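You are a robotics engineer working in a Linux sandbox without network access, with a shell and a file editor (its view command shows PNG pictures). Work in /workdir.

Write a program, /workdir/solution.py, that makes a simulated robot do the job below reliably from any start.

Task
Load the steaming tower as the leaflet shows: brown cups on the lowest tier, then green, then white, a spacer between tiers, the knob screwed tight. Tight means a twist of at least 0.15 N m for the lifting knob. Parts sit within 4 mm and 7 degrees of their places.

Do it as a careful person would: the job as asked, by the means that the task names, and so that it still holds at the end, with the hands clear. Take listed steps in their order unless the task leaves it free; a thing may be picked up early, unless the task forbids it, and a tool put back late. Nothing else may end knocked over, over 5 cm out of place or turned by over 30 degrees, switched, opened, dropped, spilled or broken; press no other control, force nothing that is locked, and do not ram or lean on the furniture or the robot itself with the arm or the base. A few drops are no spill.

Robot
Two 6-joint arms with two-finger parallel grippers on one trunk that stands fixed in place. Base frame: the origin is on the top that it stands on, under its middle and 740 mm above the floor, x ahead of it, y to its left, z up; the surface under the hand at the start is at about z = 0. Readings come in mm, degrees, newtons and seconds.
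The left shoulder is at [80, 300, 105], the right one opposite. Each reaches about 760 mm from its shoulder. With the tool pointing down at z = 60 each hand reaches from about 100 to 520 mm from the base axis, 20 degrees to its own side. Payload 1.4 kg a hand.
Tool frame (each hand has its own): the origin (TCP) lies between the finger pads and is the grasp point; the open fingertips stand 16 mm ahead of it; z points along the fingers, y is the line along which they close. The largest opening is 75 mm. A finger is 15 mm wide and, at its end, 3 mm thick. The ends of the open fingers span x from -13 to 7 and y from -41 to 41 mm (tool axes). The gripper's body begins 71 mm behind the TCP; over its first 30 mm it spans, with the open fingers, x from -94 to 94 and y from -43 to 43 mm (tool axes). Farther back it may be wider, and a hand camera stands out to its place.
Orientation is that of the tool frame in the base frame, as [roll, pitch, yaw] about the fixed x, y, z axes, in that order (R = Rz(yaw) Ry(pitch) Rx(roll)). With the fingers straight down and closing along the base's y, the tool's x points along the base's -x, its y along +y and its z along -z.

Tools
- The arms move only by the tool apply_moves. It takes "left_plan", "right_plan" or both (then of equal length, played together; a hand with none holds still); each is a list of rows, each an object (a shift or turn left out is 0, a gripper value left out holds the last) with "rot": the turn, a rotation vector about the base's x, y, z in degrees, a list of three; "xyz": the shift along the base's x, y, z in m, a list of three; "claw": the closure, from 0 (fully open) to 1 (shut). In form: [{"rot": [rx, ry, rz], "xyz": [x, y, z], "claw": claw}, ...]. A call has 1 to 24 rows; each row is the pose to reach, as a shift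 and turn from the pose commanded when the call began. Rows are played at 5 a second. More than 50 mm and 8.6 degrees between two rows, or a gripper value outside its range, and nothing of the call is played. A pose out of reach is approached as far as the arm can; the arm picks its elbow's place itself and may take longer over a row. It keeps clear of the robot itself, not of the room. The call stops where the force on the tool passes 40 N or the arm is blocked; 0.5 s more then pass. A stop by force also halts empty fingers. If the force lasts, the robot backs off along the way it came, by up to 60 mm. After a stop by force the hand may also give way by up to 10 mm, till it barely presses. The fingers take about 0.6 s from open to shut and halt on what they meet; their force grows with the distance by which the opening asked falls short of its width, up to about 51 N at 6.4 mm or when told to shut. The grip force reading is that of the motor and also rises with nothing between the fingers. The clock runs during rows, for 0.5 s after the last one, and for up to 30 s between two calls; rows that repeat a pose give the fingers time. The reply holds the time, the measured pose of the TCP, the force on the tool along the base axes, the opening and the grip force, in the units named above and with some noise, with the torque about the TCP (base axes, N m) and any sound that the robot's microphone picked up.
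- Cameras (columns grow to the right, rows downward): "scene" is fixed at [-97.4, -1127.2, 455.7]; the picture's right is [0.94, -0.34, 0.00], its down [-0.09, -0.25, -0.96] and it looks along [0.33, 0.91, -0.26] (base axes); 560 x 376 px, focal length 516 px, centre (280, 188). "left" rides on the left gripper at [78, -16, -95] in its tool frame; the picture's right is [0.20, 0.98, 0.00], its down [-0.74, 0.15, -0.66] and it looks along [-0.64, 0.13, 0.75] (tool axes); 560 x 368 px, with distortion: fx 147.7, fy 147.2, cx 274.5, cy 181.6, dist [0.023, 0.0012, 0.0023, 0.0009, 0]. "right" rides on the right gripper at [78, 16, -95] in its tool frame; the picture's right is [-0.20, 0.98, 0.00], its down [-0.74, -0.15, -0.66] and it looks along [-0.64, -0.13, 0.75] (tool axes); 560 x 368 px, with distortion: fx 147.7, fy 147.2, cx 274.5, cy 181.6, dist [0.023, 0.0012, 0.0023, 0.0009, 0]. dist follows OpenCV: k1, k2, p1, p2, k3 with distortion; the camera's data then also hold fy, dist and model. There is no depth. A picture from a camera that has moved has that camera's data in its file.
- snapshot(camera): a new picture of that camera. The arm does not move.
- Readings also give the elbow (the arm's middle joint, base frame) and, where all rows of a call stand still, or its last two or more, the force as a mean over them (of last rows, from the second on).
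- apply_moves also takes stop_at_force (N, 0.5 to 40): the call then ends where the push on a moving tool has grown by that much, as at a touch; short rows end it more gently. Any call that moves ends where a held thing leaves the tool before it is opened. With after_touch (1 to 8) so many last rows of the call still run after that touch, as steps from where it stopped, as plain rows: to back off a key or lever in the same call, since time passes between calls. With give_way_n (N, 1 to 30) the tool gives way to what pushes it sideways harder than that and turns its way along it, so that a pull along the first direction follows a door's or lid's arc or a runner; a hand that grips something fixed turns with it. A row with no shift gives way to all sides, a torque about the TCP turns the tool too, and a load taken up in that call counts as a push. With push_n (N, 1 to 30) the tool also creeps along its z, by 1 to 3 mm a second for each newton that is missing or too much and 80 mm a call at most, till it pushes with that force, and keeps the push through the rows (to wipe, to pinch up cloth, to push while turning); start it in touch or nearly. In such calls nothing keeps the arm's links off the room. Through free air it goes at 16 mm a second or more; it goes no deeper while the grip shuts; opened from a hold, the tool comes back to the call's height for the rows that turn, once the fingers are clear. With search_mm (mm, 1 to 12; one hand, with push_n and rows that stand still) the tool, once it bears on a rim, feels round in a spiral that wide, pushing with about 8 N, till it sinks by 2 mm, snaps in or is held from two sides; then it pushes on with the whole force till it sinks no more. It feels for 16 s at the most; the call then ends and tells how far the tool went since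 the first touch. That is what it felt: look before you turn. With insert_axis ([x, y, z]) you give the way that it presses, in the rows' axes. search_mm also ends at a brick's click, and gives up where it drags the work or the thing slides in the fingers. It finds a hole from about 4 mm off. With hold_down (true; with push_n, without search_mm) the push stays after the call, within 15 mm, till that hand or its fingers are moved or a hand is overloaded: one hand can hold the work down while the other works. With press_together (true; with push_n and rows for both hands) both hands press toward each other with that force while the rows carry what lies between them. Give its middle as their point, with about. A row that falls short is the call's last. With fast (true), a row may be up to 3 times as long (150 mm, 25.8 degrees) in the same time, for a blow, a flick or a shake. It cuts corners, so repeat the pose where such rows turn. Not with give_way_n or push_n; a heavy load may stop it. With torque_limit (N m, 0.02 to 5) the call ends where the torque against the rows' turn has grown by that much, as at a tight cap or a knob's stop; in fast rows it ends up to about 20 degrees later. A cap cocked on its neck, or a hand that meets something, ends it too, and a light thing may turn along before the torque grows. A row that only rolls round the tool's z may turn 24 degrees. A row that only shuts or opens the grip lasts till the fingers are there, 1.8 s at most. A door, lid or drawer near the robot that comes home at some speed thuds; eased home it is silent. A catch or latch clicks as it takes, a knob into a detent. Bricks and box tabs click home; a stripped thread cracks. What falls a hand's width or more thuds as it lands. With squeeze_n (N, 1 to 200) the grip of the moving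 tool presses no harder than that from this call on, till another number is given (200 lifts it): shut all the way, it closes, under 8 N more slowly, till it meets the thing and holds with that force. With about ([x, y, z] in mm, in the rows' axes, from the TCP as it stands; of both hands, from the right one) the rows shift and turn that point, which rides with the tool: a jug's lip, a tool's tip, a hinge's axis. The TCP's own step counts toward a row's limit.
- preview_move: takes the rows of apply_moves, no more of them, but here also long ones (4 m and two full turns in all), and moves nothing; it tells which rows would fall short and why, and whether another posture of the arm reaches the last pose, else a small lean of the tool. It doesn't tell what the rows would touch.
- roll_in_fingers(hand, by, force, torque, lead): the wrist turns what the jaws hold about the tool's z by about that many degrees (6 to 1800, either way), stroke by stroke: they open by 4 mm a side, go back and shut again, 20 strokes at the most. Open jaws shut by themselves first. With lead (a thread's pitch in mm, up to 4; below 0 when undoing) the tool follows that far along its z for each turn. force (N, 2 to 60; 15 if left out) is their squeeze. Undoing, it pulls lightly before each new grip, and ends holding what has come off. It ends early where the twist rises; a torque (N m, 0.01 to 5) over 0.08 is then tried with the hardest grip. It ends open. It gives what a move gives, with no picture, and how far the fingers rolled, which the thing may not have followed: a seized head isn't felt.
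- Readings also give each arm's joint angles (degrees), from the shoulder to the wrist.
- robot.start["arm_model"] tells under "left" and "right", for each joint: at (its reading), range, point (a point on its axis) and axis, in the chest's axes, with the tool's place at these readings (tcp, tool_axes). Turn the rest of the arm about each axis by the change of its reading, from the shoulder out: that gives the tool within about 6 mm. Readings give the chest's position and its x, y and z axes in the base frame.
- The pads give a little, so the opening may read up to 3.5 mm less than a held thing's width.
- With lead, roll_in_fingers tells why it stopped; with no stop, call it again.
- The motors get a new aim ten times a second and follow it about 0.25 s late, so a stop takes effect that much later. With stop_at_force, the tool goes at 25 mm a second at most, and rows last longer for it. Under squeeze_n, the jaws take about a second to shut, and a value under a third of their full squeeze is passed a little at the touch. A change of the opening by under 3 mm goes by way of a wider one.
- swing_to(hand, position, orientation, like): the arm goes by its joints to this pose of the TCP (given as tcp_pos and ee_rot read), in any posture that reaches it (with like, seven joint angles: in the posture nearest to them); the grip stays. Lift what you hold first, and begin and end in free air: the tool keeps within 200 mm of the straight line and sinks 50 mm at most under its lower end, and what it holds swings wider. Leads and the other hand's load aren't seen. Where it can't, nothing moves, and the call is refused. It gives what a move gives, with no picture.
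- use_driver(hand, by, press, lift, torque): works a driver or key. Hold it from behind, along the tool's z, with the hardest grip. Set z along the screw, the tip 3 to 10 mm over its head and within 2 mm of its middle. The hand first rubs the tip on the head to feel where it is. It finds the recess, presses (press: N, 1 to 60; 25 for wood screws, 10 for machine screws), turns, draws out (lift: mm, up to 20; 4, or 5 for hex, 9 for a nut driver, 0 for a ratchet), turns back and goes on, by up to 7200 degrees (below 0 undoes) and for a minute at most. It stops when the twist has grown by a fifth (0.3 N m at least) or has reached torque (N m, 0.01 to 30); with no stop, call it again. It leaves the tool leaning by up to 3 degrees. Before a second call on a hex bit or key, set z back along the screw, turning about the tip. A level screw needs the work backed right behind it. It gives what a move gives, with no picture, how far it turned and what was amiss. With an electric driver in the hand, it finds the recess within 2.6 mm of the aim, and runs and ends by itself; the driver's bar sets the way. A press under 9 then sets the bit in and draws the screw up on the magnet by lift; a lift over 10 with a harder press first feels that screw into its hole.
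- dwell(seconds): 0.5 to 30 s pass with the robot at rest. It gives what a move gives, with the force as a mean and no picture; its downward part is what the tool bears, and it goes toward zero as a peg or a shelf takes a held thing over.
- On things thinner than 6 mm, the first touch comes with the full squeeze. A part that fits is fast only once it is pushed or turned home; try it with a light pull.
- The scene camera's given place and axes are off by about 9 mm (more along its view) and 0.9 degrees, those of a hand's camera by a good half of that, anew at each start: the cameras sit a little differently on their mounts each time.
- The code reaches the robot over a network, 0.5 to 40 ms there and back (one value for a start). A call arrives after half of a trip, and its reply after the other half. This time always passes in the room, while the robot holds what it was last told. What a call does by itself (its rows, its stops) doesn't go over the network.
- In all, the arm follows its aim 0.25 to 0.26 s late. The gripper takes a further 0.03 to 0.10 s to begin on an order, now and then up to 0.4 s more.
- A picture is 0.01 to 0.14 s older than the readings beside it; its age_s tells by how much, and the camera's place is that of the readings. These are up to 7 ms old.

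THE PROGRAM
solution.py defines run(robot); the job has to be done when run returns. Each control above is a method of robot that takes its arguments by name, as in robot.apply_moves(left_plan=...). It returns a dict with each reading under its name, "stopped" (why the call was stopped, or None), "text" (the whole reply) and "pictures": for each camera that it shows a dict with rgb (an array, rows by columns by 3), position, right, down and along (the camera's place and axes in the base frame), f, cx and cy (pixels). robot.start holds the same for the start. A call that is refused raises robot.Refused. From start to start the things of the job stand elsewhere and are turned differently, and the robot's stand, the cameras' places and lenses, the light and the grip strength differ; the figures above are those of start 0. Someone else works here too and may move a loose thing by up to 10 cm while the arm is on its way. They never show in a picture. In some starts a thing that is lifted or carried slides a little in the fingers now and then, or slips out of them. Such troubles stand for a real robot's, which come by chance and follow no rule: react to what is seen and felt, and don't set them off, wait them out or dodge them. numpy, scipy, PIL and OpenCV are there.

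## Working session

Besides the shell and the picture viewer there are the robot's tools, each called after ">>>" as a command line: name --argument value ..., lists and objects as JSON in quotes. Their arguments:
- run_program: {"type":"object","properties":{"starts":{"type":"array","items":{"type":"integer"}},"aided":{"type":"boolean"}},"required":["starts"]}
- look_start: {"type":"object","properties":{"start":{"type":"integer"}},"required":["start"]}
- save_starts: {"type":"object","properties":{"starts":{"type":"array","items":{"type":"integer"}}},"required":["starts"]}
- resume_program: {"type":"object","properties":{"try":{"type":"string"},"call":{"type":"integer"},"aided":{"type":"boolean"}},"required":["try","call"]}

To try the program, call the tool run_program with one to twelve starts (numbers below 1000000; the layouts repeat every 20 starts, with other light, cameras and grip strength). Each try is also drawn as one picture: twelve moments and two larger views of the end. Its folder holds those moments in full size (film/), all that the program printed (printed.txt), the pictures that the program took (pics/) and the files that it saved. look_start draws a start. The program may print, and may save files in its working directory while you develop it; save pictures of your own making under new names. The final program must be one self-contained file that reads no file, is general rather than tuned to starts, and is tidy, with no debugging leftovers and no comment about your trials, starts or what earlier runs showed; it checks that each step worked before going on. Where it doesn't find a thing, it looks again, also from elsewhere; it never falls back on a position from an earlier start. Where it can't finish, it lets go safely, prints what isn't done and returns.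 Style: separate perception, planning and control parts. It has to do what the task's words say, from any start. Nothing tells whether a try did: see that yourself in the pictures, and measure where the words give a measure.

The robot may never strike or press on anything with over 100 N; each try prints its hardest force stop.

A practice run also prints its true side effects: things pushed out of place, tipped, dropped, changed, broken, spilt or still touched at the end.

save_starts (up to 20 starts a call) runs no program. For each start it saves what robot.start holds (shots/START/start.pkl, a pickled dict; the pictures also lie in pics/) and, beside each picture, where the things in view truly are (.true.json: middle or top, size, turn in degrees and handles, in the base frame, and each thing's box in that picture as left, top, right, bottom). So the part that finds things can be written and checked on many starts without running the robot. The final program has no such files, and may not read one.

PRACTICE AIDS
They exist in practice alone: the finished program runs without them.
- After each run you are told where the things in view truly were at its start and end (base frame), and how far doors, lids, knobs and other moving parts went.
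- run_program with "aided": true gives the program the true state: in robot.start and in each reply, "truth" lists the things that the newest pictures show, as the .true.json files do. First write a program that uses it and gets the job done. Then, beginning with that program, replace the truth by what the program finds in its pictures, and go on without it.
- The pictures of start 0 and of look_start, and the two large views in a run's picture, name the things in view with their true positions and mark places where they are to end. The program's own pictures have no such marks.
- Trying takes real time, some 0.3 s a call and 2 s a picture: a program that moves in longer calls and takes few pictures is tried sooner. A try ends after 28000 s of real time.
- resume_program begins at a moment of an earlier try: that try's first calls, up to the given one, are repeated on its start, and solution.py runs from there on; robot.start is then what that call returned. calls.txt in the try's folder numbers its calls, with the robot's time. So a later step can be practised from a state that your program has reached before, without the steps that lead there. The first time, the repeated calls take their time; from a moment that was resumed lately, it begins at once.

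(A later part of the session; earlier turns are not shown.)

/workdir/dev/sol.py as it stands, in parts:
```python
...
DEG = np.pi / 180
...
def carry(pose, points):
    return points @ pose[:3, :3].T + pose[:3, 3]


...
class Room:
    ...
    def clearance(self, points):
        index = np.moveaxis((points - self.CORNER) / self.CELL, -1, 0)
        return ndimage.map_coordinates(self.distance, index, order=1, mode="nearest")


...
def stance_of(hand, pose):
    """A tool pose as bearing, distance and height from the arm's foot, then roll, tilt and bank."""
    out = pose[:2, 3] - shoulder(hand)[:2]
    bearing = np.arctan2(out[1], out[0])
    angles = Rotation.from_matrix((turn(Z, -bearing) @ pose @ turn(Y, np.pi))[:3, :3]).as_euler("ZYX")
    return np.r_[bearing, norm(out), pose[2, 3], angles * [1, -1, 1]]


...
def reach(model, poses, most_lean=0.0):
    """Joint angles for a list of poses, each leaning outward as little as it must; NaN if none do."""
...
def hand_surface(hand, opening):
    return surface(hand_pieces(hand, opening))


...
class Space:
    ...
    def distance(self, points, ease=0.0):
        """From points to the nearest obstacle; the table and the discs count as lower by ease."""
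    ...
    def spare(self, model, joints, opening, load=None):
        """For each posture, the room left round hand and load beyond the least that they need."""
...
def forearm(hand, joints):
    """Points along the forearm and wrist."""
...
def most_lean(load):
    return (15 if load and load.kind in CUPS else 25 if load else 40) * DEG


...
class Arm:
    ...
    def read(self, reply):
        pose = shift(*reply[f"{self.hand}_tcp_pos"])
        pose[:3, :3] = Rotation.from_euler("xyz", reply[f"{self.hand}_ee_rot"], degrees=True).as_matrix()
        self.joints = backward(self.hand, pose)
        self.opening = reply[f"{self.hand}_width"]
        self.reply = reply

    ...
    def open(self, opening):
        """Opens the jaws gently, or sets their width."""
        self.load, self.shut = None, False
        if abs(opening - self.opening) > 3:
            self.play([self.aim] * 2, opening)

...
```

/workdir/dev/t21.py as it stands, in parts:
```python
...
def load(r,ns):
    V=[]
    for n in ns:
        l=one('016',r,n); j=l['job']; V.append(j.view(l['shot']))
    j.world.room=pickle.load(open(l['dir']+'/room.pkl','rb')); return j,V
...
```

```bash
cd /workdir; cat src/50_control.py; cat dev/dry.py
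```

```text
# ======================================================================================
# Control
# ======================================================================================

MISS_WEIGHTS = np.array([1, 1, 0.4, 0.5 / DEG, 0.5 / DEG, 0.6 / DEG])


class Arm:
    """Moves one arm along joint paths, leading each joint by what friction and load hold it back."""

    STIFFNESS = np.repeat([80.0, 10.0], 3)      # N m per radian of lead
    FRICTION = np.repeat([0.54, 0.09], 3)       # N m, without load
    JERK = np.array([0.06, 0.09, 0.12, 0.1, 0.1, 0.1]) * DEG
    FULL_OPENING, ROWS, ROW_SHIFT, ROW_TURN = 75.0, 24, 48.0, 8.4 * DEG

    def __init__(self, robot, hand):
        self.robot, self.hand = robot, hand
        self.read(robot.start)
        self.aim = self.joints.copy()
        self.bias, self.drag = np.zeros(6), np.zeros(6)
        self.model = ArmModel(hand, self.joints)
        self.load = None        # the held part, with its pose in the tool frame
        self.source = None      # where that part was taken
        self.shut = False

    def read(self, reply):
        pose = shift(*reply[f"{self.hand}_tcp_pos"])
        pose[:3, :3] = Rotation.from_euler("xyz", reply[f"{self.hand}_ee_rot"], degrees=True).as_matrix()
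        self.joints = backward(self.hand, pose)
        self.opening = reply[f"{self.hand}_width"]
        self.reply = reply

    @property
    def tool(self):
        return self.model.tool(self.joints, self.joints - self.aim)

    def holding_at(self, pose):
        """The tool pose that has the held part at a pose."""
        return pose @ inverse(self.load.pose)

    def swing(self, aim):
        """Goes to joint angles through free air, which also makes the commanded pose known."""
        pose = forward(self.hand, aim)
        angles = Rotation.from_matrix(pose[:3, :3]).as_euler("xyz", degrees=True)
        self.read(self.robot.swing_to(hand=self.hand, position=pose[:3, 3].tolist(), orientation=angles.tolist()))
        self.aim = np.array(self.joints if self.reply["stopped"] else aim)

    def play(self, aims, opening=None, **options):
        start, poses = forward(self.hand, self.aim), forward(self.hand, np.array(aims))
        spins = Rotation.from_matrix(poses[:, :3, :3] @ start[:3, :3].T).as_rotvec(degrees=True)
        rows = [{"xyz": ((pose - start)[:3, 3] / 1000).tolist(), "rot": spin.tolist()}
                for pose, spin in zip(poses, spins)]
        if opening is not None:
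            for row, width in zip(rows, np.broadcast_to(opening, len(rows))):
                row["claw"] = float(np.clip(1 - width / self.FULL_OPENING, 0, 1))
        self.read(self.robot.apply_moves(**{f"{self.hand}_plan": rows}, **options))
        way_back, self.aim = [*aims[::-1], self.aim], np.array(aims[-1])
        stopped = self.reply["stopped"]
        if stopped or "out of reach" in self.reply["text"]:
            self.retake(way_back)
        if self.load and (self.opening < 0.7 * GRIPS[self.load.kind].width or "left the tool" in (stopped or "")):
            kind, self.load = self.load.kind, None
            raise Hitch(f"the {kind} has left the fingers")
        if stopped:
            raise Hitch(stopped)

    def retake(self, way_back=()):
        """Makes the commanded pose known again after the robot has changed it."""
        for aim in (self.joints + self.band(self.joints)[0], *way_back):
            with contextlib.suppress(self.robot.Refused):
                if norm((chain(aim) - chain(self.joints))[:3, 3]) < 50:
                    return self.swing(aim)
        self.aim = self.joints.copy()

    def band(self, joints):
        """Middle and half width of the leads at which the joints stay at rest."""
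        heights = chain(joints[..., None, :] + 1e-3 * np.eye(7, 6, -1))[..., 2, 3]
        burden = (WEIGHT[self.load.kind] if self.load else 0) * (heights[..., :1] - heights[..., 1:])
        friction = self.FRICTION + 0.14 * abs(gravity_torques(joints) + burden)
        return self.bias - burden / self.STIFFNESS, self.drag + friction / self.STIFFNESS

    def leads(self, joints):
        """How far the command must be ahead of each step of a path; idle joints are eased off."""
        middle, half = self.band(self.joints)
        ways = [np.clip((self.aim - self.joints - middle) / half, -0.35, 0.35)]
        for step in np.diff(joints, axis=0, prepend=[self.joints]):
            ways.append(np.clip(ways[-1] + step / (0.04 * DEG), -1, 1))
        middle, half = self.band(joints)
        return middle + np.array(ways[1:]) * half, ways[-1]

    def follow(self, path, pace=1.0, free=True, **options):
        """Moves along a joint path, easing in and out, and comes to rest.

        What a move through free air leaves undone corrects the later leads."""
        path = np.vstack([self.joints, path])
        if np.isnan(path).any():
            raise Hitch("a pose is out of reach")
        along = np.r_[0, np.cumsum(self.strides(forward(self.hand, path)) + 1e-9)]
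        for count in range(int(1.3 * along[-1] / pace) + 1, self.ROWS - 1):
            speed = np.minimum(np.minimum(np.arange(count) + 1, np.arange(count)[::-1] + 0.4), 3)
            stops = along[-1] * np.cumsum(speed) / speed.sum()
            joints = np.array([np.interp(stops, along, angles) for angles in path.T]).T
            leads, ways = self.leads(joints)
            aims = np.clip(joints + leads, JOINT_LOW, JOINT_HIGH)
            if self.strides(forward(self.hand, np.vstack([self.aim, aims]))).max() < 1:
                self.play([*aims, aims[-1], aims[-1]], **options)
                undone = np.clip(joints[-1] - self.joints, -DEG, DEG) * (free & (abs(ways) == 1))
                self.bias = np.clip(self.bias + 0.2 * undone, -0.6 * DEG, 0.6 * DEG)
                self.drag = np.clip(self.drag + 0.1 * undone * ways, -0.25 * DEG, 0.6 * DEG)
                return
        middle = np.array([np.interp(along[-1] / 2, along, angles) for angles in path.T])
        self.follow([*path[1:][along[1:] < along[-1] / 2], middle], pace, free, **options)
        self.follow(path[along > along[-1] / 2], pace, free, **options)

    def strides(self, poses):
        """The steps between poses, in rows of the greatest length."""
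        steps = gap(poses[:-1], poses[1:])
        return np.maximum(norm(steps[:, :3]) / self.ROW_SHIFT, norm(steps[:, 3:]) / self.ROW_TURN)

    def miss(self, pose, tool=None):
        """The shift of the held part's foot (or the TCP) and the turn by which the tool is off a pose."""
        tool = self.tool if tool is None else tool
        point = self.load.pose @ [0, 0, -FACE[self.load.kind], 1] if self.load else np.eye(4)[3]
        spin = Rotation.from_matrix((tool @ inverse(pose))[..., :3, :3]).as_rotvec()
        return np.concatenate([((tool - pose) @ point)[..., :3], spin], axis=-1)

    def posture(self, pose, lean):
        """Joint angles for a tool pose. Joints move in jerks, so as few as possible are stirred."""
        joints = reach(self.model, pose[None], lean)[0]
        if np.isnan(joints).any():
            raise Hitch("a pose is out of reach")
        misses = self.miss(pose, self.model.tool(joints + 1e-4 * np.eye(7, 6, -1))) * MISS_WEIGHTS
        effect, rest = (misses[1:] - misses[0]).T / 1e-4, np.r_[misses[0, :3], 0, 0, 0]
        here, options = self.joints + self.model.play(self.joints - self.aim), []
        for stirred in map(np.array, itertools.product((False, True), repeat=6)):
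            step = np.where(stirred, 0, here - joints)
            step[stirred] = np.linalg.lstsq(effect[:, stirred], -rest - effect @ step, rcond=None)[0]
            cost = ((rest + effect @ step) ** 2).sum() + ((effect * self.JERK * stirred) ** 2).sum()
            goal = joints + step - self.model.play(np.sign(here - joints - step))
            options.append((cost, np.where(stirred, goal, self.joints)))
        return min(options, key=lambda option: option[0])[1]

    def glide(self, pose, pace=0.25, lean=3 * DEG, free=True):
        """Moves straight to a tool pose."""
        step = gap(self.tool, pose)
        shares = np.linspace(0, 1, int(norm(step[:3]) / 12) + 2)[1:]
        path = reach(self.model, np.array([self.tool @ twist(share * step) for share in shares]), 40 * DEG)
        self.follow([*path[:-1], self.posture(pose, lean)], pace, free)

    def settle(self, pose, within, tries=4, lean=3 * DEG):
        """Glides to a pose and corrects until the miss is small."""
        for _ in range(tries):
            if norm((self.miss(pose) * MISS_WEIGHTS)[[0, 1, 2, 5]]) > within:
                self.glide(pose, lean=lean)
        if norm(self.miss(pose)[:3]) > 8:
            raise Hitch("the hand does not get to its place")

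    def nod(self, by, free=True):
        """Raises or lowers the tool by the shoulder alone, which keeps all other joints exactly in place."""
        self.follow([nodded(self.joints, by)], 0.2, free)

    def feel_down(self):
        """Presses down lightly and feels round until the held part sinks."""
        self.read(self.robot.apply_moves(**{f"{self.hand}_plan": [{}] * 2}, push_n=6, search_mm=4,
                                         insert_axis=[0, 0, -1]))
        self.retake()

    def wind(self, tools, twists):
        """Turns the tool through poses, a little at a time, adding the twist that each step takes to
        a list. Ends, and tells so, when that has grown to a tight screw's and stays there."""
        path = reach(self.model, tools, 3 * DEG)

        def is_tight(stretch):
            self.follow(stretch, free=False)
            twists.append((self.reply[f"{self.hand}_torque"][2] + (self.STIFFNESS * (self.aim - self.joints))[5]) / 2)
            grown = np.array(twists[-3:]) - np.median(twists)
            return grown[-1] > 1.5 * TIGHT or grown.min() > TIGHT

        return any(is_tight(path[k:k + 3]) and is_tight(path[k + 3:k + 4]) for k in range(1, len(path) - 3, 3))

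    def rise(self, by):
        self.glide(raised(self.tool, by), pace=0.3, lean=most_lean(self.load))

    def open(self, opening):
        """Opens the jaws gently, or sets their width."""
        self.load, self.shut = None, False
        if abs(opening - self.opening) > 3:
            self.play([self.aim] * 2, opening)

    def let_go(self):
        if self.shut:
            self.open(max(self.opening, GRIPS["spacer"].width) + RELEASE + 1)

    def hold(self, kind, pose):
        """Notes that the shut jaws hold a part, which they have centred."""
        self.load, self.source = Part(kind, inverse(self.tool) @ pose), pose[:3, 3]
        self.load.pose[1, 3] = 0

    def close(self, squeeze):
        self.shut = True
        self.play([self.aim] * 3, 0.0, squeeze_n=squeeze)

    def shoot(self):
        picture = self.robot.snapshot(camera=self.hand)["pictures"][self.hand]
        return Shot(self.hand, picture["rgb"], self.joints, self.joints - self.aim, self.opening)

"""Dry run: planning + control code with a kinematic fake robot and stubbed perception."""
import sys,pickle,time,traceback,sol
from sol import *
np.set_printoptions(precision=1,suppress=True,linewidth=220)
class Fake:
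    class Refused(Exception): pass
    def __init__(s):
        s.q={h:backward(h,lookout(h,*PARK)@turn(Y,-0.05)) for h in SIDE}; s.cmd={h:forward(h,s.q[h]) for h in SIDE}; s.w={h:75. for h in SIDE}; s.t=0; s.n=0; s.turned=0
        s.start=s.reply(); s.start['pictures']={h:dict(f=147.7,cx=274.5,cy=181.6) for h in SIDE}
    def reply(s,stop=None):
        r=dict(stopped=stop,text='',time_s=s.t); s.n+=1
        for h in SIDE:
            T=forward(h,s.q[h]); r[h+'_tcp_pos']=T[:3,3]; r[h+'_ee_rot']=Rotation.from_matrix(T[:3,:3]).as_euler('xyz',degrees=True); r[h+'_width']=s.w[h]; r[h+'_torque']=[0,0,0.8*(s.turned>6.5*2*np.pi)]
        return r
    def swing_to(s,hand,position,orientation):
        T=shift(*position); T[:3,:3]=Rotation.from_euler('xyz',orientation,degrees=True).as_matrix(); s.go(hand,T); s.t+=1; return s.reply()
    def go(s,h,T):
        s.cmd[h]=T; aim=backward(h,T); a=s.job.arms[h]; m,half=a.band(aim); m=m-a.bias; half=half-a.drag; s.q[h]=np.clip(s.q[h],aim-m-half,aim-m+half)
    def apply_moves(s,left_plan=None,right_plan=None,**o):
        h='left' if left_plan else 'right'; rows=left_plan or right_plan; T0=s.cmd[h]; assert len(rows)<=24
        for r in rows:
            T=T0.copy(); T[:3,3]+=np.array(r.get('xyz',[0,0,0]))*1000; T[:3,:3]=Rotation.from_rotvec(r.get('rot',[0,0,0]),degrees=True).as_matrix()@T0[:3,:3]
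            g=gap(s.cmd[h],T); assert norm(g[:3])<50 and norm(g[3:])<8.6*DEG; s.go(h,T); s.t+=.2
            if 'claw' in r: s.w[h]=75*(1-r['claw']) or GRIPS[s.kind].width-.5
            if s.kind=='knob' and s.w[h]<30: s.turned+=norm(g[3:])
        s.t+=.5; return s.reply()
class V:
    def __getattr__(s,n): return lambda *a,**k:None
Job.look=lambda s,a:V(); World.update=lambda s,v:[setattr(p,"votes",p.votes+(p.seen_from==np.inf)) or p for p in s.candidates]; Tower.misfit=lambda *a:1; Tower.tight=False; Tower.track=lambda *a,**k:20
sol.refit=lambda v,k,p,*a:p
Tower.play=0.0
sol.measure_hold=lambda v,l,t,*a:l.pose
W=pickle.load(open(sys.argv[3] if len(sys.argv)>3 else 't9.pkl','rb'))
for name,(w,M) in list(W.items())[int(sys.argv[1]):int(sys.argv[2])]:
    R=Fake(); t0=time.time()
    def survey(job):
        R.job=job; job.world=w; job.models=M
        for h in SIDE: job.arms[h].model=M[h]
    add=getattr(Job,'add0',Job.add); Job.add0=add; Job.survey=survey
    def add2(job,kind): R.kind=kind; R.t0=R.t; return add(job,kind)
    Job.add=add2
    for p in w.candidates: p.seen_along=0.
    try: run(R)
    except Exception: traceback.print_exc(limit=-4)
    print(name,len(w.tower.stack),'sim %.0f knob %.0f calls %d cpu %.0f'%(R.t,R.t-R.t0,R.n,time.time()-t0),flush=True)
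```

```bash
cd /workdir/dev; tail -2 /tmp/b.txt; cat > t30.py <<'EOF'
import sys,traceback,pickle
import sol
from sol import *
pr=sol.plan_route
def pr2(space,model,start,goal,opening,load=None,wary=True):
    try: return pr(space,model,start,goal,opening,load,wary)
    except NoWay:
        print('NOWAY',model.hand,[f.name for f in traceback.extract_stack()[-5:-1]],'start',start[:3,3],stance_of(model.hand,start)/[DEG,1,1,DEG,DEG,DEG],'goal',goal[:3,3],stance_of(model.hand,goal)/[DEG,1,1,DEG,DEG,DEG],opening,load and load.kind, space.spare(model,reach(model,np.array([start,goal]),most_lean(load)),opening,load))
        pickle.dump((space,model,start,goal,opening,load,wary),open('noway%s.pkl'%sys.argv[1],'wb'))
        raise SystemExit
sol.plan_route=pr2
exec(open('dry.py').read())
EOF
(python t30.py 15 16 w20.pkl & python t30.py 6 7 w20.pkl; wait)
```

```text
The tower is loaded and its knob is tight.
118 17 sim 793 knob 401 calls 448 cpu 45
NOWAY right ['transfer', 'place', 'bring', 'travel'] start [ 540.6 -202.9   76.4] [  11.4  490.3   76.4 -116.3   -5.5   -0.1] goal [134.5 143.9 121.8] [ 80.5 450.1 121.8 112.8  -5.4  -0.4] 51.5 green cup [41.2  2.2]
Not done: put on a green cup, put on a green cup, put on a spacer, put on a tier, put on a white cup, put on a white cup, put on a white cup, put on a white cup, put on a knob, tighten the knob.
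NOWAY left ['pick', 'travel', 'park', 'travel'] start [ 310.4 -146.5  149.5] [-60.7 511.9 149.5 -21.9  35.3  -0.2] goal [198.2 464.7 185. ] [ 50. 215. 185.   0.   0.  -0.] 36.5 None [ 11.6 -49. ]
NOWAY left ['run', 'leave', 'park', 'travel'] start [ 311.3 -146.4  170.3] [-60.6 512.3 170.3 -22.2  35.3  -0.1] goal [198.2 464.7 185. ] [ 50. 215. 185.   0.   0.  -0.] 36.5 None [ 19.5 -49. ]
```

```bash
cd /workdir/dev; tail -2 /tmp/b.txt; cat > t31.py <<'EOF'
import pickle
from sol import *
np.set_printoptions(precision=1,suppress=True,linewidth=200)
space,model,start,goal,opening,load,wary=pickle.load(open('noway15.pkl','rb'))
j=reach(model,goal[None],.7)
print(j/DEG)
f=forearm(model.hand,j)
print(f, space.distance(f), space.room.clearance(f))
pts=carry(goal,hand_surface(model.hand,36))
d=space.distance(pts[None])[0]; print(d.min(),pts[d.argmin()], space.room.clearance(pts).min())
print(space.cylinders)
EOF
python t31.py; cat ../src/30_calib.py
```

```text
The tower is loaded and its knob is tight.
119 17 sim 745 knob 373 calls 421 cpu 52
[[51.2 -3.8 93.7 86.5 -2.1  4.5]]
[[[ 86.4 332.9 428.5]
  [112.1 364.9 428.5]
  [137.7 396.9 428.6]
  [163.4 428.8 428.7]
  [189.1 460.8 428.7]
  [214.7 492.8 428.8]
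  [217.7 496.4 354.9]
  [245.8 531.4 357.8]]] [[156.3 129.4 102.9  74.2  45.5  15.2  11.6  -4. ]] [[156.3 129.4 102.9  74.2  45.5  15.2  11.6  -4. ]]
-4.0 [288.7 501.  275. ] -4.0
[[   0.     0.    50.   140. ]
 [   0.     0.    30.   900. ]
 [  60.   300.    58.   150. ]
 [  60.   300.    46.   200. ]
 [  60.  -300.    58.   150. ]
 [  60.  -300.    46.   200. ]
 [ 451.5 -291.9   26.    26. ]
 [ 429.7 -481.4   26.    26. ]
 [ 230.1 -399.6   26.    26. ]
 [ 277.1 -295.    26.    26. ]
 [ 484.   -87.2   15.    28. ]
 [ 310.7 -152.7   82.    19.3]
 [ 310.7 -152.7   12.    33. ]
 [ 310.7 -152.7    6.5  113.8]
 [ 310.7 -152.7    3.   132. ]
 [ 311.  -102.7   26.    33.3]
 [ 360.7 -153.    26.    33.3]
 [ 310.5 -202.7   26.    33.3]
 [ 260.7 -152.4   26.    33.3]
 [ 310.7 -152.7   10.    59. ]
 [ 310.7 -152.7   82.    62.3]
 [ 310.7 -152.7   12.    76. ]
 [ 311.  -102.7   26.    76.3]
 [ 260.7 -152.4   26.    76.3]
 [ 360.7 -153.    26.    76.3]
 [ 310.5 -202.7   26.    76.3]
 [ 310.7 -152.7   10.   102. ]
 [ 310.7 -152.7   82.   105.3]
 [ 310.7 -152.7   12.   119. ]]

# ======================================================================================
# Perception: calibration and the map of the table
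# ======================================================================================


@dataclass(eq=False)
class Shot:
    """A picture with the arm's readings; its sightings are kept in the camera's frame."""
    hand: str
    rgb: np.ndarray
    joints: np.ndarray
    lag: np.ndarray
    opening: float
    sightings: list = field(default_factory=list)


def adjoint(pose):
    """Takes a twist from the frame that a pose describes to the frame that it is given in."""
    turned = pose[:3, :3]
    return np.block([[turned, np.cross(pose[:3, 3], turned.T).T], [np.zeros((3, 3)), turned]])


def group(kinds, places, quality, radius):
    """For each sighting, the best sighting of its kind nearby."""
    leaders, leader_of = [], np.zeros(len(kinds), int)
    for k in np.argsort(quality)[::-1]:
        near = [j for j in leaders if kinds[j] == kinds[k] and norm(places[j] - places[k]) < radius]
        leader_of[k] = min(near, key=lambda j: norm(places[j] - places[k]), default=k)
        leaders += [] if near else [k]
    return leader_of


SHOT_SPREAD = np.array([0.5, 0.5, 0.5, 0.15 * DEG, 0.15 * DEG, 0.15 * DEG])


def bundle(models, shots, radius, settled):
    """Fits both arm models so that all sightings agree on level parts that stand on the table.

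    Sightings within the radius count as one part. Until the models have settled, each arm
    keeps its own parts, and a disc may be a tier or the base."""
    seen = [(n, sighting) for n, shot in enumerate(shots) for sighting in shot.sightings]
    joints, lags = (np.array([getattr(shot, name) for shot in shots]) for name in ("joints", "lag"))
    arm_of = [list(models).index(shot.hand) for shot in shots]

    def cameras(nudge=0.0):
        return np.array([m.camera(joints, lags, nudge) for m in models.values()])[arm_of, range(len(shots))]

    poses = cameras()[[n for n, _ in seen]] @ np.array([s.pose for _, s in seen])
    is_disc = np.array([s.kind in DISCS for _, s in seen])
    kinds = [(s.kind, settled or arm_of[n]) for n, s in seen]
    nearness = [-norm(s.pose[:3, 3]) for _, s in seen]
    leaders, part_of = np.unique(group(kinds, poses[:, :2, 3], nearness, radius), return_inverse=True)
    parts = np.array([[*poses[k, :3, 3], yaw_of(poses[k])] for k in leaders])
    between = (FACE["tier"] + FACE["base"]) / 2
    disc_height = np.where(parts[:, 2] > between, FACE["base"], FACE["tier"]) if settled else between
    heights = np.where(is_disc[leaders], disc_height, FACE[CUPS[0]])
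    firmness = np.where(is_disc[leaders] & (not settled), 8.0, np.where(is_disc[leaders], 0.2, 0.6)) ** -2.0

    count = len(ArmModel.SPREAD)
    first_shot = count * len(models)
    first_part = first_shot + 6 * len(shots)
    wobble = np.zeros((len(shots), 6))
    for tolerance in (400, 100, 30, 15):
        normal = np.diag(np.r_[np.zeros(first_shot), np.tile(SHOT_SPREAD ** -2.0, len(shots)),
                               np.outer(firmness, [0, 0, 1, 0]).ravel() + 1e-6])
        slope = np.r_[np.zeros(first_shot), (wobble / SHOT_SPREAD ** 2).ravel(),
                      np.outer(firmness * (parts[:, 2] - heights), [0, 0, 1, 0]).ravel()]
        for k, model in enumerate(models.values()):
            own = np.s_[k * count:(k + 1) * count]
            normal[own, own] = model.certainty
            slope[own] = model.certainty @ (model.errors - model.expected)
        camera = cameras()
        effect = np.stack([gap(camera, cameras(1e-5 * unit)) / 1e-5 for unit in np.eye(count)], axis=-1)
        for (n, sighting), p in zip(seen, part_of):
            pose = camera[n] @ twist(wobble[n]) @ sighting.pose
            spin = wrap(parts[p, 3] - yaw_of(pose), QUARTER) * (sighting.kind in DISCS)
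            miss = gap(upright(parts[p], parts[p, 2], yaw_of(pose) + spin), pose)
            by_camera = adjoint(inverse(sighting.pose))
            by_part = np.zeros((6, 4))
            by_part[:3, :3], by_part[5, 3] = -pose[:3, :3].T, -(sighting.kind in DISCS)
            jacobian = np.c_[by_camera @ effect[n], by_camera, by_part]
            weight = sighting.information / (1 + miss @ sighting.information @ miss / tolerance)
            columns = np.r_[count * arm_of[n] + np.arange(count), first_shot + 6 * n + np.arange(6),
                            first_part + 4 * p + np.arange(4)]
            normal[np.ix_(columns, columns)] += jacobian.T @ weight @ jacobian
            slope[columns] += jacobian.T @ weight @ miss
        step = -np.linalg.solve(normal, slope)
        for model, change in zip(models.values(), step[:first_shot].reshape(-1, count)):
            model.errors += change
        wobble += step[first_shot:first_part].reshape(-1, 6)
        parts += step[first_part:].reshape(-1, 4)


# Straight stretches of the fingers' outline as the left camera sees it, for shut jaws.
FINGER_EDGES = np.array([
    [[7.8, -22.7, -52.3], [8.0, -9.9, -22.9]], [[8.0, -9.9, -22.9], [2.2, -1.1, 14.4]],
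    [[-3.7, 0.0, 12.2], [-16.4, 0.0, -1.2]], [[-16.4, 0.0, -1.2], [-46.1, -2.1, -33.4]],
    [[8.1, 11.4, -29.9], [6.7, 22.5, -52.4]], [[2.6, 1.3, 14.3], [8.1, 11.4, -29.9]],
    [[-18.4, 0.0, 0.3], [-5.1, 0.1, 15.4]], [[-44.8, 1.8, -29.0], [-18.4, 0.0, 0.3]]])


def fit_mount(model, lens, shots):
    """Finds how the camera sits on the hand from the open fingers' outline in its pictures."""
    grey = np.mean([shot.rgb.mean(2) for shot in shots], axis=0)
    ends = FINGER_EDGES + np.outer(np.repeat([-1, 1], 4), [0, shots[0].opening / 2, 0])[:, None]
    share = np.linspace(0.1, 0.9, 9)[:, None, None]
    points = (ends[:, 0] * (1 - share) + ends[:, 1] * share) * [1, -SIDE[model.hand], 1]
    spread, errors = model.SPREAD[-6:], model.errors[-6:].copy()

    def pixels(errors):
        return lens.pixels(carry(inverse(MOUNT[model.hand] @ twist(errors)), points))

    for reach in (8, 4, 2):
        guess = pixels(errors)
        along = guess[-1] - guess[0]
        outward = along[:, ::-1] * [-1, 1] * SIDE[model.hand] / norm(along)[:, None]
        steps = np.arange(-reach, reach, 0.1)
        lines = guess + steps[:, None, None, None] * outward
        levels = ndimage.map_coordinates(grey, [lines[..., 1], lines[..., 0]])
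        rise = ndimage.gaussian_filter1d(levels, 6, axis=0, order=1, mode="nearest")
        edge = guess + steps[(rise / (levels + 60)).argmax(0)][..., None] * outward
        fit = least_squares(lambda e: np.r_[((pixels(e) - edge) * outward).sum(2).ravel() / 0.5,
                                            (e - model.errors[-6:]) / spread],
                            errors, loss="cauchy", x_scale=spread)
        errors = fit.x
    model.expected[-6:] = model.errors[-6:] = errors
    model.certainty[-6:, -6:] += inverse(inverse(fit.jac.T @ fit.jac) + np.diag((0.1 * spread) ** 2))


def calibrate(models, shots):
    if any(shot.sightings for shot in shots):
        for radius, settled in ((0, False), (30, False), (40, True), (15, True)):
            bundle(models, shots, radius, settled)


class Room:
    """What stands fixed on and round the table: all space that no look at bare table went through."""

    CELL, CORNER, SHAPE = 8.0, np.array([-120.0, -880.0, 4.0]), (112, 221, 44)

    def __init__(self):
        self.unknown = np.ones(self.SHAPE, bool)
        self.cells = np.moveaxis(np.indices(self.SHAPE, np.float32), 0, -1) * self.CELL + self.CORNER
        self.distance = None

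    def carve(self, view, parts):
        """Clears the space between the camera and the table or a known part."""
        clear = bare(cv2.blur(view.image, (3, 3))).astype(np.uint8)
        for part in parts:
            view.paint(clear, part.pose, part.corners(5))
        clear = cv2.morphologyEx(clear, cv2.MORPH_OPEN, np.ones((5, 5))) * (view.image[..., 3] > 0)
        cells, eye = self.cells[self.unknown], view.camera[:3, 3]
        column, row = view.pixels(np.eye(4), cells).T
        passed = ndimage.map_coordinates(clear, [row, column], order=0) > 0
        self.unknown[self.unknown] = ~(passed & (eye[2] - cells[:, 2] > 0.35 * norm(cells - eye)))

    def finish(self):
        """Things stand on the table, so a column is empty above its lowest clear cell; what
        could not be seen from behind is taken to lean back as a leaflet does."""
        solid = np.logical_and.accumulate(self.unknown, axis=2)
        ceiling = 30 + 2.5 * self.CELL * ndimage.distance_transform_edt(solid[..., 0])
        for hand in SIDE:
            swept = norm(self.cells[..., 0, :2] - shoulder(hand)[:2]) < 340
            ceiling[swept] = np.minimum(ceiling[swept], 120)
        solid &= self.cells[..., 2] < ceiling[..., None]
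        self.distance = (ndimage.distance_transform_edt(~solid) - 0.5) * self.CELL

    def clearance(self, points):
        index = np.moveaxis((points - self.CORNER) / self.CELL, -1, 0)
        return ndimage.map_coordinates(self.distance, index, order=1, mode="nearest")


@dataclass(eq=False)
class Part:
    kind: str
    pose: np.ndarray
    votes: int = 1
    seen_from: float = np.inf
    seen_along: np.ndarray = 0.0

    def cylinders(self):
        """Its solid shape as (radius, top) over the face."""
        return {"tier": ((82, 0), (HUB_RADIUS, HUB_TOP)),
                "base": ((82, 0), (HUB_RADIUS, COLLAR_TOP), (6.5, POST_TOP), (3, STUD_TOP)),
                }.get(self.kind, ((RADIUS[self.kind], 0),))

    def corners(self, margin=0.0, depth=None):
        """Corners of convex pieces that enclose it, down to its foot or to a depth under its face."""
        bottom = -(depth or FACE[self.kind])
        return [np.vstack([(radius + margin) * compass(16) + [0, 0, z] for z in (bottom, top)])
                for radius, top in self.cylinders()]

    def windows(self):
        """Corners of the openings through which it lets the camera see."""
        return [hole + (HOLE_RADIUS - 1.5) * compass(16) - [0, 0, 1.5] for hole in HOLES if self.kind == "tier"]


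SEAT_TOLERANCE = 5.0    # includes the camera's error


class Tower:
    """The base, and what has been put on it, with poses in the base disc's frame."""

    def __init__(self, pose):
        self.pose = pose
        self.stack = []
        self.tight = False
        self.play = 0.0     # the post's turn against the pose, which follows the uppermost disc

    def parts(self):
        return [Part("base", self.pose)] + [Part(part.kind, self.pose @ part.pose) for part in self.stack]

    def deck(self):
        """The pose of the uppermost disc."""
        return [np.eye(4), *(part.pose for part in self.stack if part.kind == "tier")][-1]

    def floor(self, point):
        """The height of the uppermost disc, or else of the table, under a point."""
        deck = (self.pose @ self.deck())[:3, 3]
        return deck[2] * (norm((point - deck)[:2]) < RADIUS["tier"])

    def column(self):
        """The height up to which the post is filled."""
        return max([part.pose[2, 3] + part.cylinders()[-1][1] for part in self.stack
                    if part.kind in ("spacer", "tier")], default=COLLAR_TOP)

    def seats(self, kind):
        """Where the next part of a kind may go."""
        if kind not in CUPS:
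            return [shift(z=self.column() + FACE[kind]) @ turn(Z, self.play)]
        seats = [self.deck() @ upright(hole, SEATED_RIM) for hole in HOLES]
        return [seat for seat in seats if all(norm(gap(seat, part.pose)[:3]) > 20 for part in self.stack)]

    def on_deck(self):
        return [part for part in self.stack if part.kind != "tier" and part.pose[2, 3] > self.deck()[2, 3]]

    def deck_view(self, view, pose):
        """The view with all masked that stands on the uppermost disc."""
        view = view.copy()
        for part in self.on_deck():
            view.hide(pose @ part.pose, part.corners(-1, depth=SEATED_RIM if part.kind in CUPS else None), 0)
        return view

    def fit(self, view, pose, reaches):
        """Fits the uppermost vents and cups, beginning at a rough pose. Gives the support and the pose."""
        deck_view, deck = self.deck_view(view, pose), self.deck()
        cups = [part for part in self.on_deck() if part.kind in CUPS[:2]]
        sway = 0.04 * (deck[2, 3] > 0 and 0 < len(self.on_deck()) < 4)      # a tier tips under a one-sided load
        for reach in reaches:
            marks = [vent_offsets(deck_view, pose @ deck, reach)]
            for cup in cups:
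                place = (inverse(deck) @ cup.pose)[:3, 3]
                points, ways, offsets, visible = rim_offsets(view, cup.kind, pose @ deck @ shift(*place), reach)
                marks.append(((points + place)[::4], ways[::4], offsets[::4], visible / 4))
            points, ways, offsets, visible = (np.concatenate(list(map(np.atleast_1d, m))) for m in zip(*marks))
            if len(points) < 12:
                return 0, pose
            frame, _, agree = adjust(view, pose @ deck, points, ways, offsets, (40, 40, 0.5, sway, sway, 0.2))
            pose = frame @ inverse(deck)
        return agree.sum() * (agree.sum() >= max(14, 0.5 * visible.sum())), pose

    def search(self, view):
        """Rough poses of the tower near its last one, by the pattern of the uppermost vents."""
        step, half = 1.0, 215
        rgb, seen = view.sample(self.pose @ self.deck(), grid(half, step))
        spots = hollowness(np.log(brightness(rgb) + 0.06), 1.6 / step)[0] * ndimage.minimum_filter(seen, 7)
        spots = ndimage.gaussian_filter(ndimage.maximum_filter(np.clip(spots / 0.04, 0.2, 1), 3), 1)
        edge, best = 75, []
        for yaw in np.arange(-45, 45, 1.5) * DEG:
            corners = (carry(turn(Z, yaw), VENTS)[:, :2] + edge).round().astype(int)
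            size = 2 * (half - edge) + 1
            score = sum(spots[y:y + size, x:x + size] for x, y in corners)
            row, column = np.unravel_index(score.argmax(), score.shape)
            best.append((score.max(), (column + edge - half, row + edge - half), yaw))
        return [self.pose @ self.deck() @ upright(xy, yaw=yaw) @ inverse(self.deck())
                for _, xy, yaw in sorted(best)[:-4:-1]]

    def track(self, view, widely=True):
        """Updates the tower's pose from a view; tells whether it was found."""
        support, pose = self.fit(view, self.pose, (5, 4, 2, 1.5))
        if not support and widely:
            support, pose = max((self.fit(view, pose, (3, 3, 1.5)) for pose in self.search(view)), key=lambda fit: fit[0])
        if support:
            slack = TIER_PLAY * (self.deck()[2, 3] > 0)
            self.play = np.clip(self.play - wrap(yaw_of(pose) - yaw_of(self.pose)), -slack, slack)
            self.pose = upright((pose @ self.deck())[:2, 3], FACE["base"], yaw_of(pose))
        return support

    def misfit(self, view, kind, seat):
        """How far off a seat a part is seen; inf if none can be made out there."""
        pose = self.pose @ seat
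        if norm(view.eye(pose)) > 290 or kind == "spacer":      # steel on steel shows too faintly
            return np.inf
        if kind in CUPS:
            fits = [cup for cup in find_cups(view, pose, 30) if cup.kind == kind]
        elif kind == "tier":
            fits = [fit_disc(view, kind, pose)]
        else:
            fits = [fit_round(view, kind, pose, (1, 1, 8, 0, 0, 0), (4, 3, 2))]
        least = 0.35 if kind == "tier" else 0.65
        return min((norm(gap(pose, fit.pose)[:3]) for fit in fits
                    if fit and fit.share > least and lean_of(fit.pose) < 9 * DEG), default=np.inf)

    def bears(self, view, kind, seat):
        return self.misfit(view, kind, seat) < SEAT_TOLERANCE + THREAD_LENGTH * (kind == "knob")

    def admit(self, views, kind):
        """Notes parts that are seen on free seats."""
        enough = 1 if kind in CUPS[:2] else 2
        self.stack += [Part(kind, seat) for seat in self.seats(kind)
                       if sum(self.bears(view, kind, seat) for view in views) >= enough]


def find_landmarks(view):
    """Cups and discs in the camera's frame, found without trusting the camera's pose."""
    centre = carry(view.camera, np.array([0, 0, 120.0]))
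    found = find_cups(view, upright(centre, FACE[CUPS[0]]), 380) + find_discs(view, upright(centre, 11), 420)
    return [Sighting(s.kind, inverse(view.camera) @ s.pose, s.information, s.share) for s in found]


def refit(view, kind, pose, slack):
    """The exact pose of a part near a pose; that pose itself if the part cannot be made out."""
    fit = fit_disc(view, kind, pose) if kind in DISCS else fit_round(view, kind, pose, slack, (4, 2))
    return fit.pose if fit and fit.share > (0.35 if kind in DISCS else 0.55) else pose


def find_parts(view, kinds, centre, half):
    """Sightings of parts that stand on the table round a place."""
    found = []
    if set(kinds) & set(CUPS):
        found += find_cups(view, upright(centre, FACE[CUPS[0]]), half)
    if "spacer" in kinds:
        found += find_spacers(view, upright(centre, FACE["spacer"]), half)
    if "knob" in kinds:
        found += find_knobs(view, upright(centre, FACE["knob"]), half)
    if set(kinds) & set(DISCS):
        for disc in find_discs(view, upright(centre, 11), half + 80, scales=(1.0,)):
            disc.kind = min(DISCS, key=lambda kind: abs(FACE[kind] - disc.pose[2, 3]))
            found.append(disc)
    eye, parts = view.camera[:3, 3], []
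    for sighting in found:
        ray = sighting.pose[:3, 3] - eye
        stretch = (FACE[sighting.kind] - eye[2]) / ray[2]
        standing = abs(stretch - 1) < 0.07 and lean_of(sighting.pose) < (5 if sighting.kind in DISCS else 15) * DEG
        if sighting.kind in kinds and standing and -ray[2] > 0.35 * norm(ray):
            yaw = yaw_of(sighting.pose) if sighting.kind in DISCS else 0.0
            parts.append(Part(sighting.kind, upright(eye + stretch * ray, FACE[sighting.kind], yaw),
                              seen_from=norm(ray) ** 2 / -ray[2], seen_along=ray / norm(ray)))
    return parts


class World:
    """The loose parts that have been seen on the table, the tower and the room."""

    COUNT = {**dict.fromkeys(CUPS, 4), "spacer": 2, "tier": 2, "knob": 1, "base": 1}

    def __init__(self):
        self.candidates = []
        self.tower = None
        self.room = Room()

    def chart(self, views):
        """Maps everything from a first set of views; tells whether the tower is in them."""
        for view in views:
            self.update(view)
        for base in self.sure("base"):
            self.tower = Tower(base.pose)
            self.candidates = [part for kind in self.COUNT for part in self.loose(kind)]
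            for view in views:
                self.room.carve(view, self.parts())
            self.room.finish()
        return self.tower is not None

    def missing(self, kind):
        """How many of a kind are not yet on the tower."""
        return self.COUNT[kind] - sum(part.kind == kind for part in (self.tower.parts() if self.tower else []))

    def loose(self, kind):
        ranked = sorted((part for part in self.candidates if part.kind == kind), key=lambda part: part.votes)
        return ranked[::-1][:self.missing(kind)]

    def sure(self, kind):
        """The loose parts that have been seen from more than one side."""
        return [part for part in self.loose(kind) if part.votes > 1]

    def lacks(self, kind):
        return len(self.sure(kind)) < self.missing(kind)

    def parts(self):
        return [part for kind in self.COUNT for part in self.loose(kind)] + self.tower.parts()

    def masked(self, view, sought):
        """The view with the known parts masked that may be mistaken for the sought kind."""
        view, tints = view.copy(), tint(view.image)
        for kind in {"brown cup": CUPS[::2], "green cup": [sought], "knob": []}.get(sought, self.COUNT):
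            mask = np.zeros(tints.shape[:2], np.uint8)
            for part in self.sure(kind) + self.tower.parts():
                if part.kind == kind:
                    mask |= view.cover(part.pose, part.corners(2) if kind in DISCS else [shell(kind)], part.windows())
            own = np.any([likeness(tints, *colour) > 0.15 for colour in COLOURS.get(kind, [GREY])], axis=0)
            view.image[ndimage.binary_dilation(own & ndimage.binary_dilation(mask, iterations=3)), 3] = 0
        return view

    def forget(self, part):
        self.candidates = [other for other in self.candidates if other is not part]

    def forget_unsure(self, kind):
        self.candidates = [part for part in self.candidates if part.kind != kind or part.votes > 1]

    def doubt(self, part):
        part.votes //= 3
        if not part.votes:
            self.forget(part)

    def update(self, view):
        """Notes the parts in a view, and forgets those whose place is bare. Gives the parts seen."""
        if self.tower:
            self.tower.track(view, widely=norm(view.eye(self.tower.pose)[:2]) < 250)
            view = view.copy()
            for part in self.tower.parts():
                view.hide(part.pose, part.corners())
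        centre = carry(view.camera, np.array([0, 0, 120.0]))
        seen = []
        for new in find_parts(view, [kind for kind in self.COUNT if self.missing(kind)], centre, 330):
            near = [part for part in self.candidates if part.kind == new.kind
                    and norm(part.pose[:2, 3] - new.pose[:2, 3]) < max(RADIUS[part.kind], 14)]
            part = max(near, key=lambda part: part.votes, default=new)
            self.candidates = [other for other in self.candidates if other not in near] + [part]
            part.votes += bool(part.votes > 1 or norm(part.seen_along - new.seen_along) > 0.3)
            if new.seen_from < 1.3 * part.seen_from or norm(part.pose[:2, 3] - new.pose[:2, 3]) > new.seen_from / 80:
                part.pose, part.seen_from = new.pose, new.seen_from
            seen.append(part)
        for part in self.candidates:
            ring = {"spacer": 9, "knob": 9, "tier": 22, "base": 22}.get(part.kind, 10)
            rgb, visible = view.sample(part.pose, np.array([ring * compass(16), ring / 2 * compass(16)]))
            gone = part not in seen and (bare(rgb) & visible).mean() > 0.9 and norm(view.eye(part.pose)) < 380
            hub = part.kind == "spacer" and any(norm((part.pose - tier.pose)[:2, 3]) < 22 for tier in self.sure("tier"))
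            if gone or hub:
                self.forget(part)
        return seen
```

```bash
cd /workdir/dev; cat build.py ed.py devsol.py; cat wrap.py; cat devdrop.py; python - <<'EOF'
import pickle
from sol import *
W=pickle.load(open('w20.pkl','rb'))
w=W[list(W)[15]][0]; print(list(vars(w.room)))
EOF
```

```text
import glob,sys
def text(): return ''.join(open(f).read() for f in sorted(glob.glob('/workdir/src/*.py'))).rstrip()+'\n'
if __name__=='__main__':
    open('/workdir/dev/sol.py','w').write(text())
    if len(sys.argv)>1: open('/workdir/solution.py','w').write(text())
def sub(f,*pairs):
    f='/workdir/src/'+f if not f.startswith('/') else f; s=open(f).read()
    for a,b in zip(pairs[::2],pairs[1::2]):
        assert s.count(a)==1,(s.count(a),a); s=s.replace(a,b)
    open(f,'w').write(s)
def cut(f,a,b,new=''):
    f='/workdir/src/'+f if not f.startswith('/') else f; s=open(f).read(); i=s.index(a); j=s.index(b,i+1) if b else len(s)
    open(f,'w').write(s[:i]+new+s[j:])
import sys, traceback; sys.path.insert(0,'/workdir/dev')
import wrap, sol
def run(robot):
    try: sol.run(wrap.install(robot))
    except Exception as e:
        wrap.LOG.write(traceback.format_exc()); wrap.LOG.flush(); raise SystemExit('crash: %r'%e)
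"""Dev only: logs calls, pictures and the program's state."""
import pickle,time,copy,functools,traceback,numpy as np,cv2,sol
from sol import *
np.set_printoptions(precision=1,suppress=True,linewidth=220)
class Proxy:
    def __init__(s,r): s.r=r; s.start=r.start; s.Refused=r.Refused; s.n=0; s.f=open('calls.pkl','wb'); s.truth=r.start.get('truth'); s.t=0; pickle.dump(('start',{},dict(r.start)),s.f)
    def __getattr__(s,name):
        def call(**kw):
            r=getattr(s.r,name)(**kw); s.n+=1; s.t=r.get('time_s',s.t)
            if name=='snapshot': s.truth=r.get('truth')
            pickle.dump((name,kw,dict(r)),s.f); s.f.flush()
            for l in r['text'].split('\n'):
                if r.get('stopped') and l.startswith('time'): say('STOPPED',r['stopped'],[(k,r[k]) for k in r if k.endswith(('torque','width'))])
                if 'sound' in l.lower() or 'heard' in l.lower(): say('SOUND',l)
            return r
        return call
P=None;LOG=None;JOB=None
def say(*a): print('[%d %.0f]'%(P.n,P.t),*a,file=LOG,flush=True)
def v6(T): return np.r_[T[:3,3],Rotation.from_matrix(T[:3,:3]).as_rotvec(degrees=True)]
def hook(o,name,after=None,before=None):
    f=getattr(o,name,None)
    if f is None: return
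    def g(*a,**k):
        b=before(*a,**k) if before else None
        try: r=f(*a,**k)
        except Hitch as e:
            if not hasattr(e,'said'): say('HITCH in',name,e); e.said=1
            raise
        if after: after(r,b,*a,**k)
        return r
    setattr(o,name,g)
def freeze(job):
    j=copy.copy(job); j.arms={h:copy.copy(a) for h,a in job.arms.items()}
    for a in j.arms.values(): a.robot=None; a.reply={k:v for k,v in a.reply.items() if k!='pictures'}
    j.active=job.active and j.arms[job.active.hand]; j.world=copy.copy(job.world); j.world.room=None; j.robot=j.hitches=None
    return j
def install(robot,log='log.txt'):
    global P,LOG
    P=robot if type(robot).__name__=='Replay' else Proxy(robot); LOG=open(log,'w'); looks=open('looks.pkl','wb')
    def looked(v,b,job,arm):
        tag=[f.name for f in traceback.extract_stack() if f.filename.endswith('sol.py')][2:]
        pickle.dump(dict(n=P.n,shot=arm.last_shot,tag='/'.join(tag),job=freeze(job),truth=P.truth),looks); looks.flush()
    hook(Arm,'shoot',lambda r,b,a:setattr(a,'last_shot',r)); hook(Job,'look',looked)
    def surveyed(r,b,job):
        room=copy.copy(job.world.room); room.cells=room.unknown=None; room.distance=room.distance.astype(np.float32); pickle.dump(room,open('room.pkl','wb')); say('tower',v6(job.world.tower.pose),{k[:5]:[p.votes for p in job.world.loose(k)] for k in World.COUNT})
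    hook(Job,'survey',surveyed)
    hook(Planner,'choose',lambda m,b,p:say('PLAN',p.kind,m.hand,'cost %.0f'%m.cost,m.part and m.part.pose[:2,3],m.hold is not None and 'tilt %d'%round(np.arcsin(-m.hold[0,2])/DEG),'seat',None if m.seat is None else m.seat[:3,3],'spot',None if m.spot is None else m.spot[:2,3]))
    hook(Arm,'glide',lambda r,b,a,pose,*x,**k:say('  glide z%.1f'%pose[2,3],'miss',a.miss(pose)[:3],a.miss(pose)[3:]/DEG,'F',np.array(a.reply.get(a.hand+'_mean force',0)),'w',a.opening))
    hook(Arm,'close',lambda r,b,a,*x:say('  closed',a.opening,a.reply[a.hand+'_grasp_force']))
    hook(Job,'check_load',lambda r,b,j,a:say('  hold',a.load.pose[:3,3],'d',(a.load.pose-b)[:3,3],v6(a.load.pose@inverse(b))[3:],'w',a.opening),lambda j,a:a.load.pose.copy())
    hook(Tower,'track',lambda r,b,t,*x,**k:say('  track',r,np.r_[(t.pose-b)[:2,3],wrap(yaw_of(t.pose)-yaw_of(b))/DEG]),lambda t,*x,**k:t.pose.copy())
    for n in ('travel','pick','bring','confirm','stroke','tighten','right','add','set_down','thread','lower'): hook(Job,n)
    def tr(p,r=100): return [(x['name'][:6],*np.round(np.subtract(x['centre'],[p[0],p[1],0]),1).tolist(),x['yaw'],x.get('tilt')) for x in P.truth or [] if norm(np.subtract(x['centre'][:2],p[:2]))<r]
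    def placed(r,b,j,a,*x):
        p=j.world.tower.pose@j.world.tower.stack[-1].pose; say('PLACED',j.world.tower.stack[-1].kind,tr(p[:3,3],20))
    hook(Job,'place',placed)
    hook(Job,'search',lambda r,b,j,k:b and say('FOUND',r and (middle_of(k,r.pose),round(lean_of(r.pose)/DEG),tr(middle_of(k,r.pose),30))),lambda j,k:j.world.lacks(k) and not say('SEARCH',k,[p.votes for p in j.world.loose(k)])); hook(Job,'inspect',lambda r,b,j,p:say('INSPECTED',p,len(r))); hook(Job,'set_down',lambda r,b,j,a,p:say('SETDOWN',p[:3,3],round(lean_of(p)/DEG),tr(p[:3,3],40))); hook(Job,'recover',None,lambda *x:say('RECOVER'))
    F=lambda a:np.array(a.reply.get(a.hand+'_mean force',a.reply[a.hand+'_wrist_force']))
    hook(Arm,'nod',lambda r,b,a,by,**k:say('  nod %.1f moved'%by,(a.tool-b)[:3,3],'F',F(a)),lambda a,*x,**k:a.tool)
    hook(Arm,'feel_down',lambda r,b,a:say('  FEEL moved',(a.tool-b)[:3,3]),lambda a,*x,**k:a.tool)
    hook(Arm,'wind',lambda r,b,a,t,*x:say('  wind',r,'of',5*len(t)-5,'did %.0f'%((yaw_of(b)-yaw_of(a.tool))/DEG%360),'z %.1f'%a.tool[2,3],'F',F(a),'T',a.reply[a.hand+'_torque'][2],'lag6 %.1f'%((a.aim-a.joints)[5]/DEG),(np.array(x[0][-15:])*100).astype(int),[t for t in tr(a.tool[:3,3],20) if t[0] in('tower ','liftin')]),lambda a,*x,**k:a.tool)
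    return P
import sys, os, traceback; sys.path.insert(0,'/workdir/dev')
import wrap, sol, numpy as np
def run(robot):
    R=np.random.default_rng(int(os.getcwd().split('start')[1])); S=dict(n=-1)
    hold,follow=sol.Arm.hold,sol.Arm.follow
    def hold2(a,kind,pose):
        hold(a,kind,pose); S['n']=R.choice([1,2,2,2,3,3,4]) if R.random()<(0.25 if kind in sol.CUPS else 0.45) and sol.lean_of(pose)<0.1 else -1
    def follow2(a,path,*x,**k):
        if a.load:
            S['n']-=1
            if S['n']==0:
                follow(a,path[:int(len(path)*R.uniform(.3,1))+1],*x,**k); wrap.say('INJECT',a.load.kind,a.tool[:3,3])
                w=a.opening; d=np.r_[R.normal(0,.03),0,0,-abs(R.normal(0,.05)),R.normal(0,.05),0].clip(-.07,.07); aim=a.aim
                a.play([aim+d,aim+2*d,aim+d,aim],[0,w+10,w+10,w+10]); a.close(14)
        return follow(a,path,*x,**k)
    sol.Arm.hold,sol.Arm.follow=hold2,follow2
    try: sol.run(wrap.install(robot))
    except Exception as e:
        wrap.LOG.write(traceback.format_exc()); wrap.LOG.flush(); raise SystemExit('crash: %r'%e)
['unknown', 'cells', 'distance']
```

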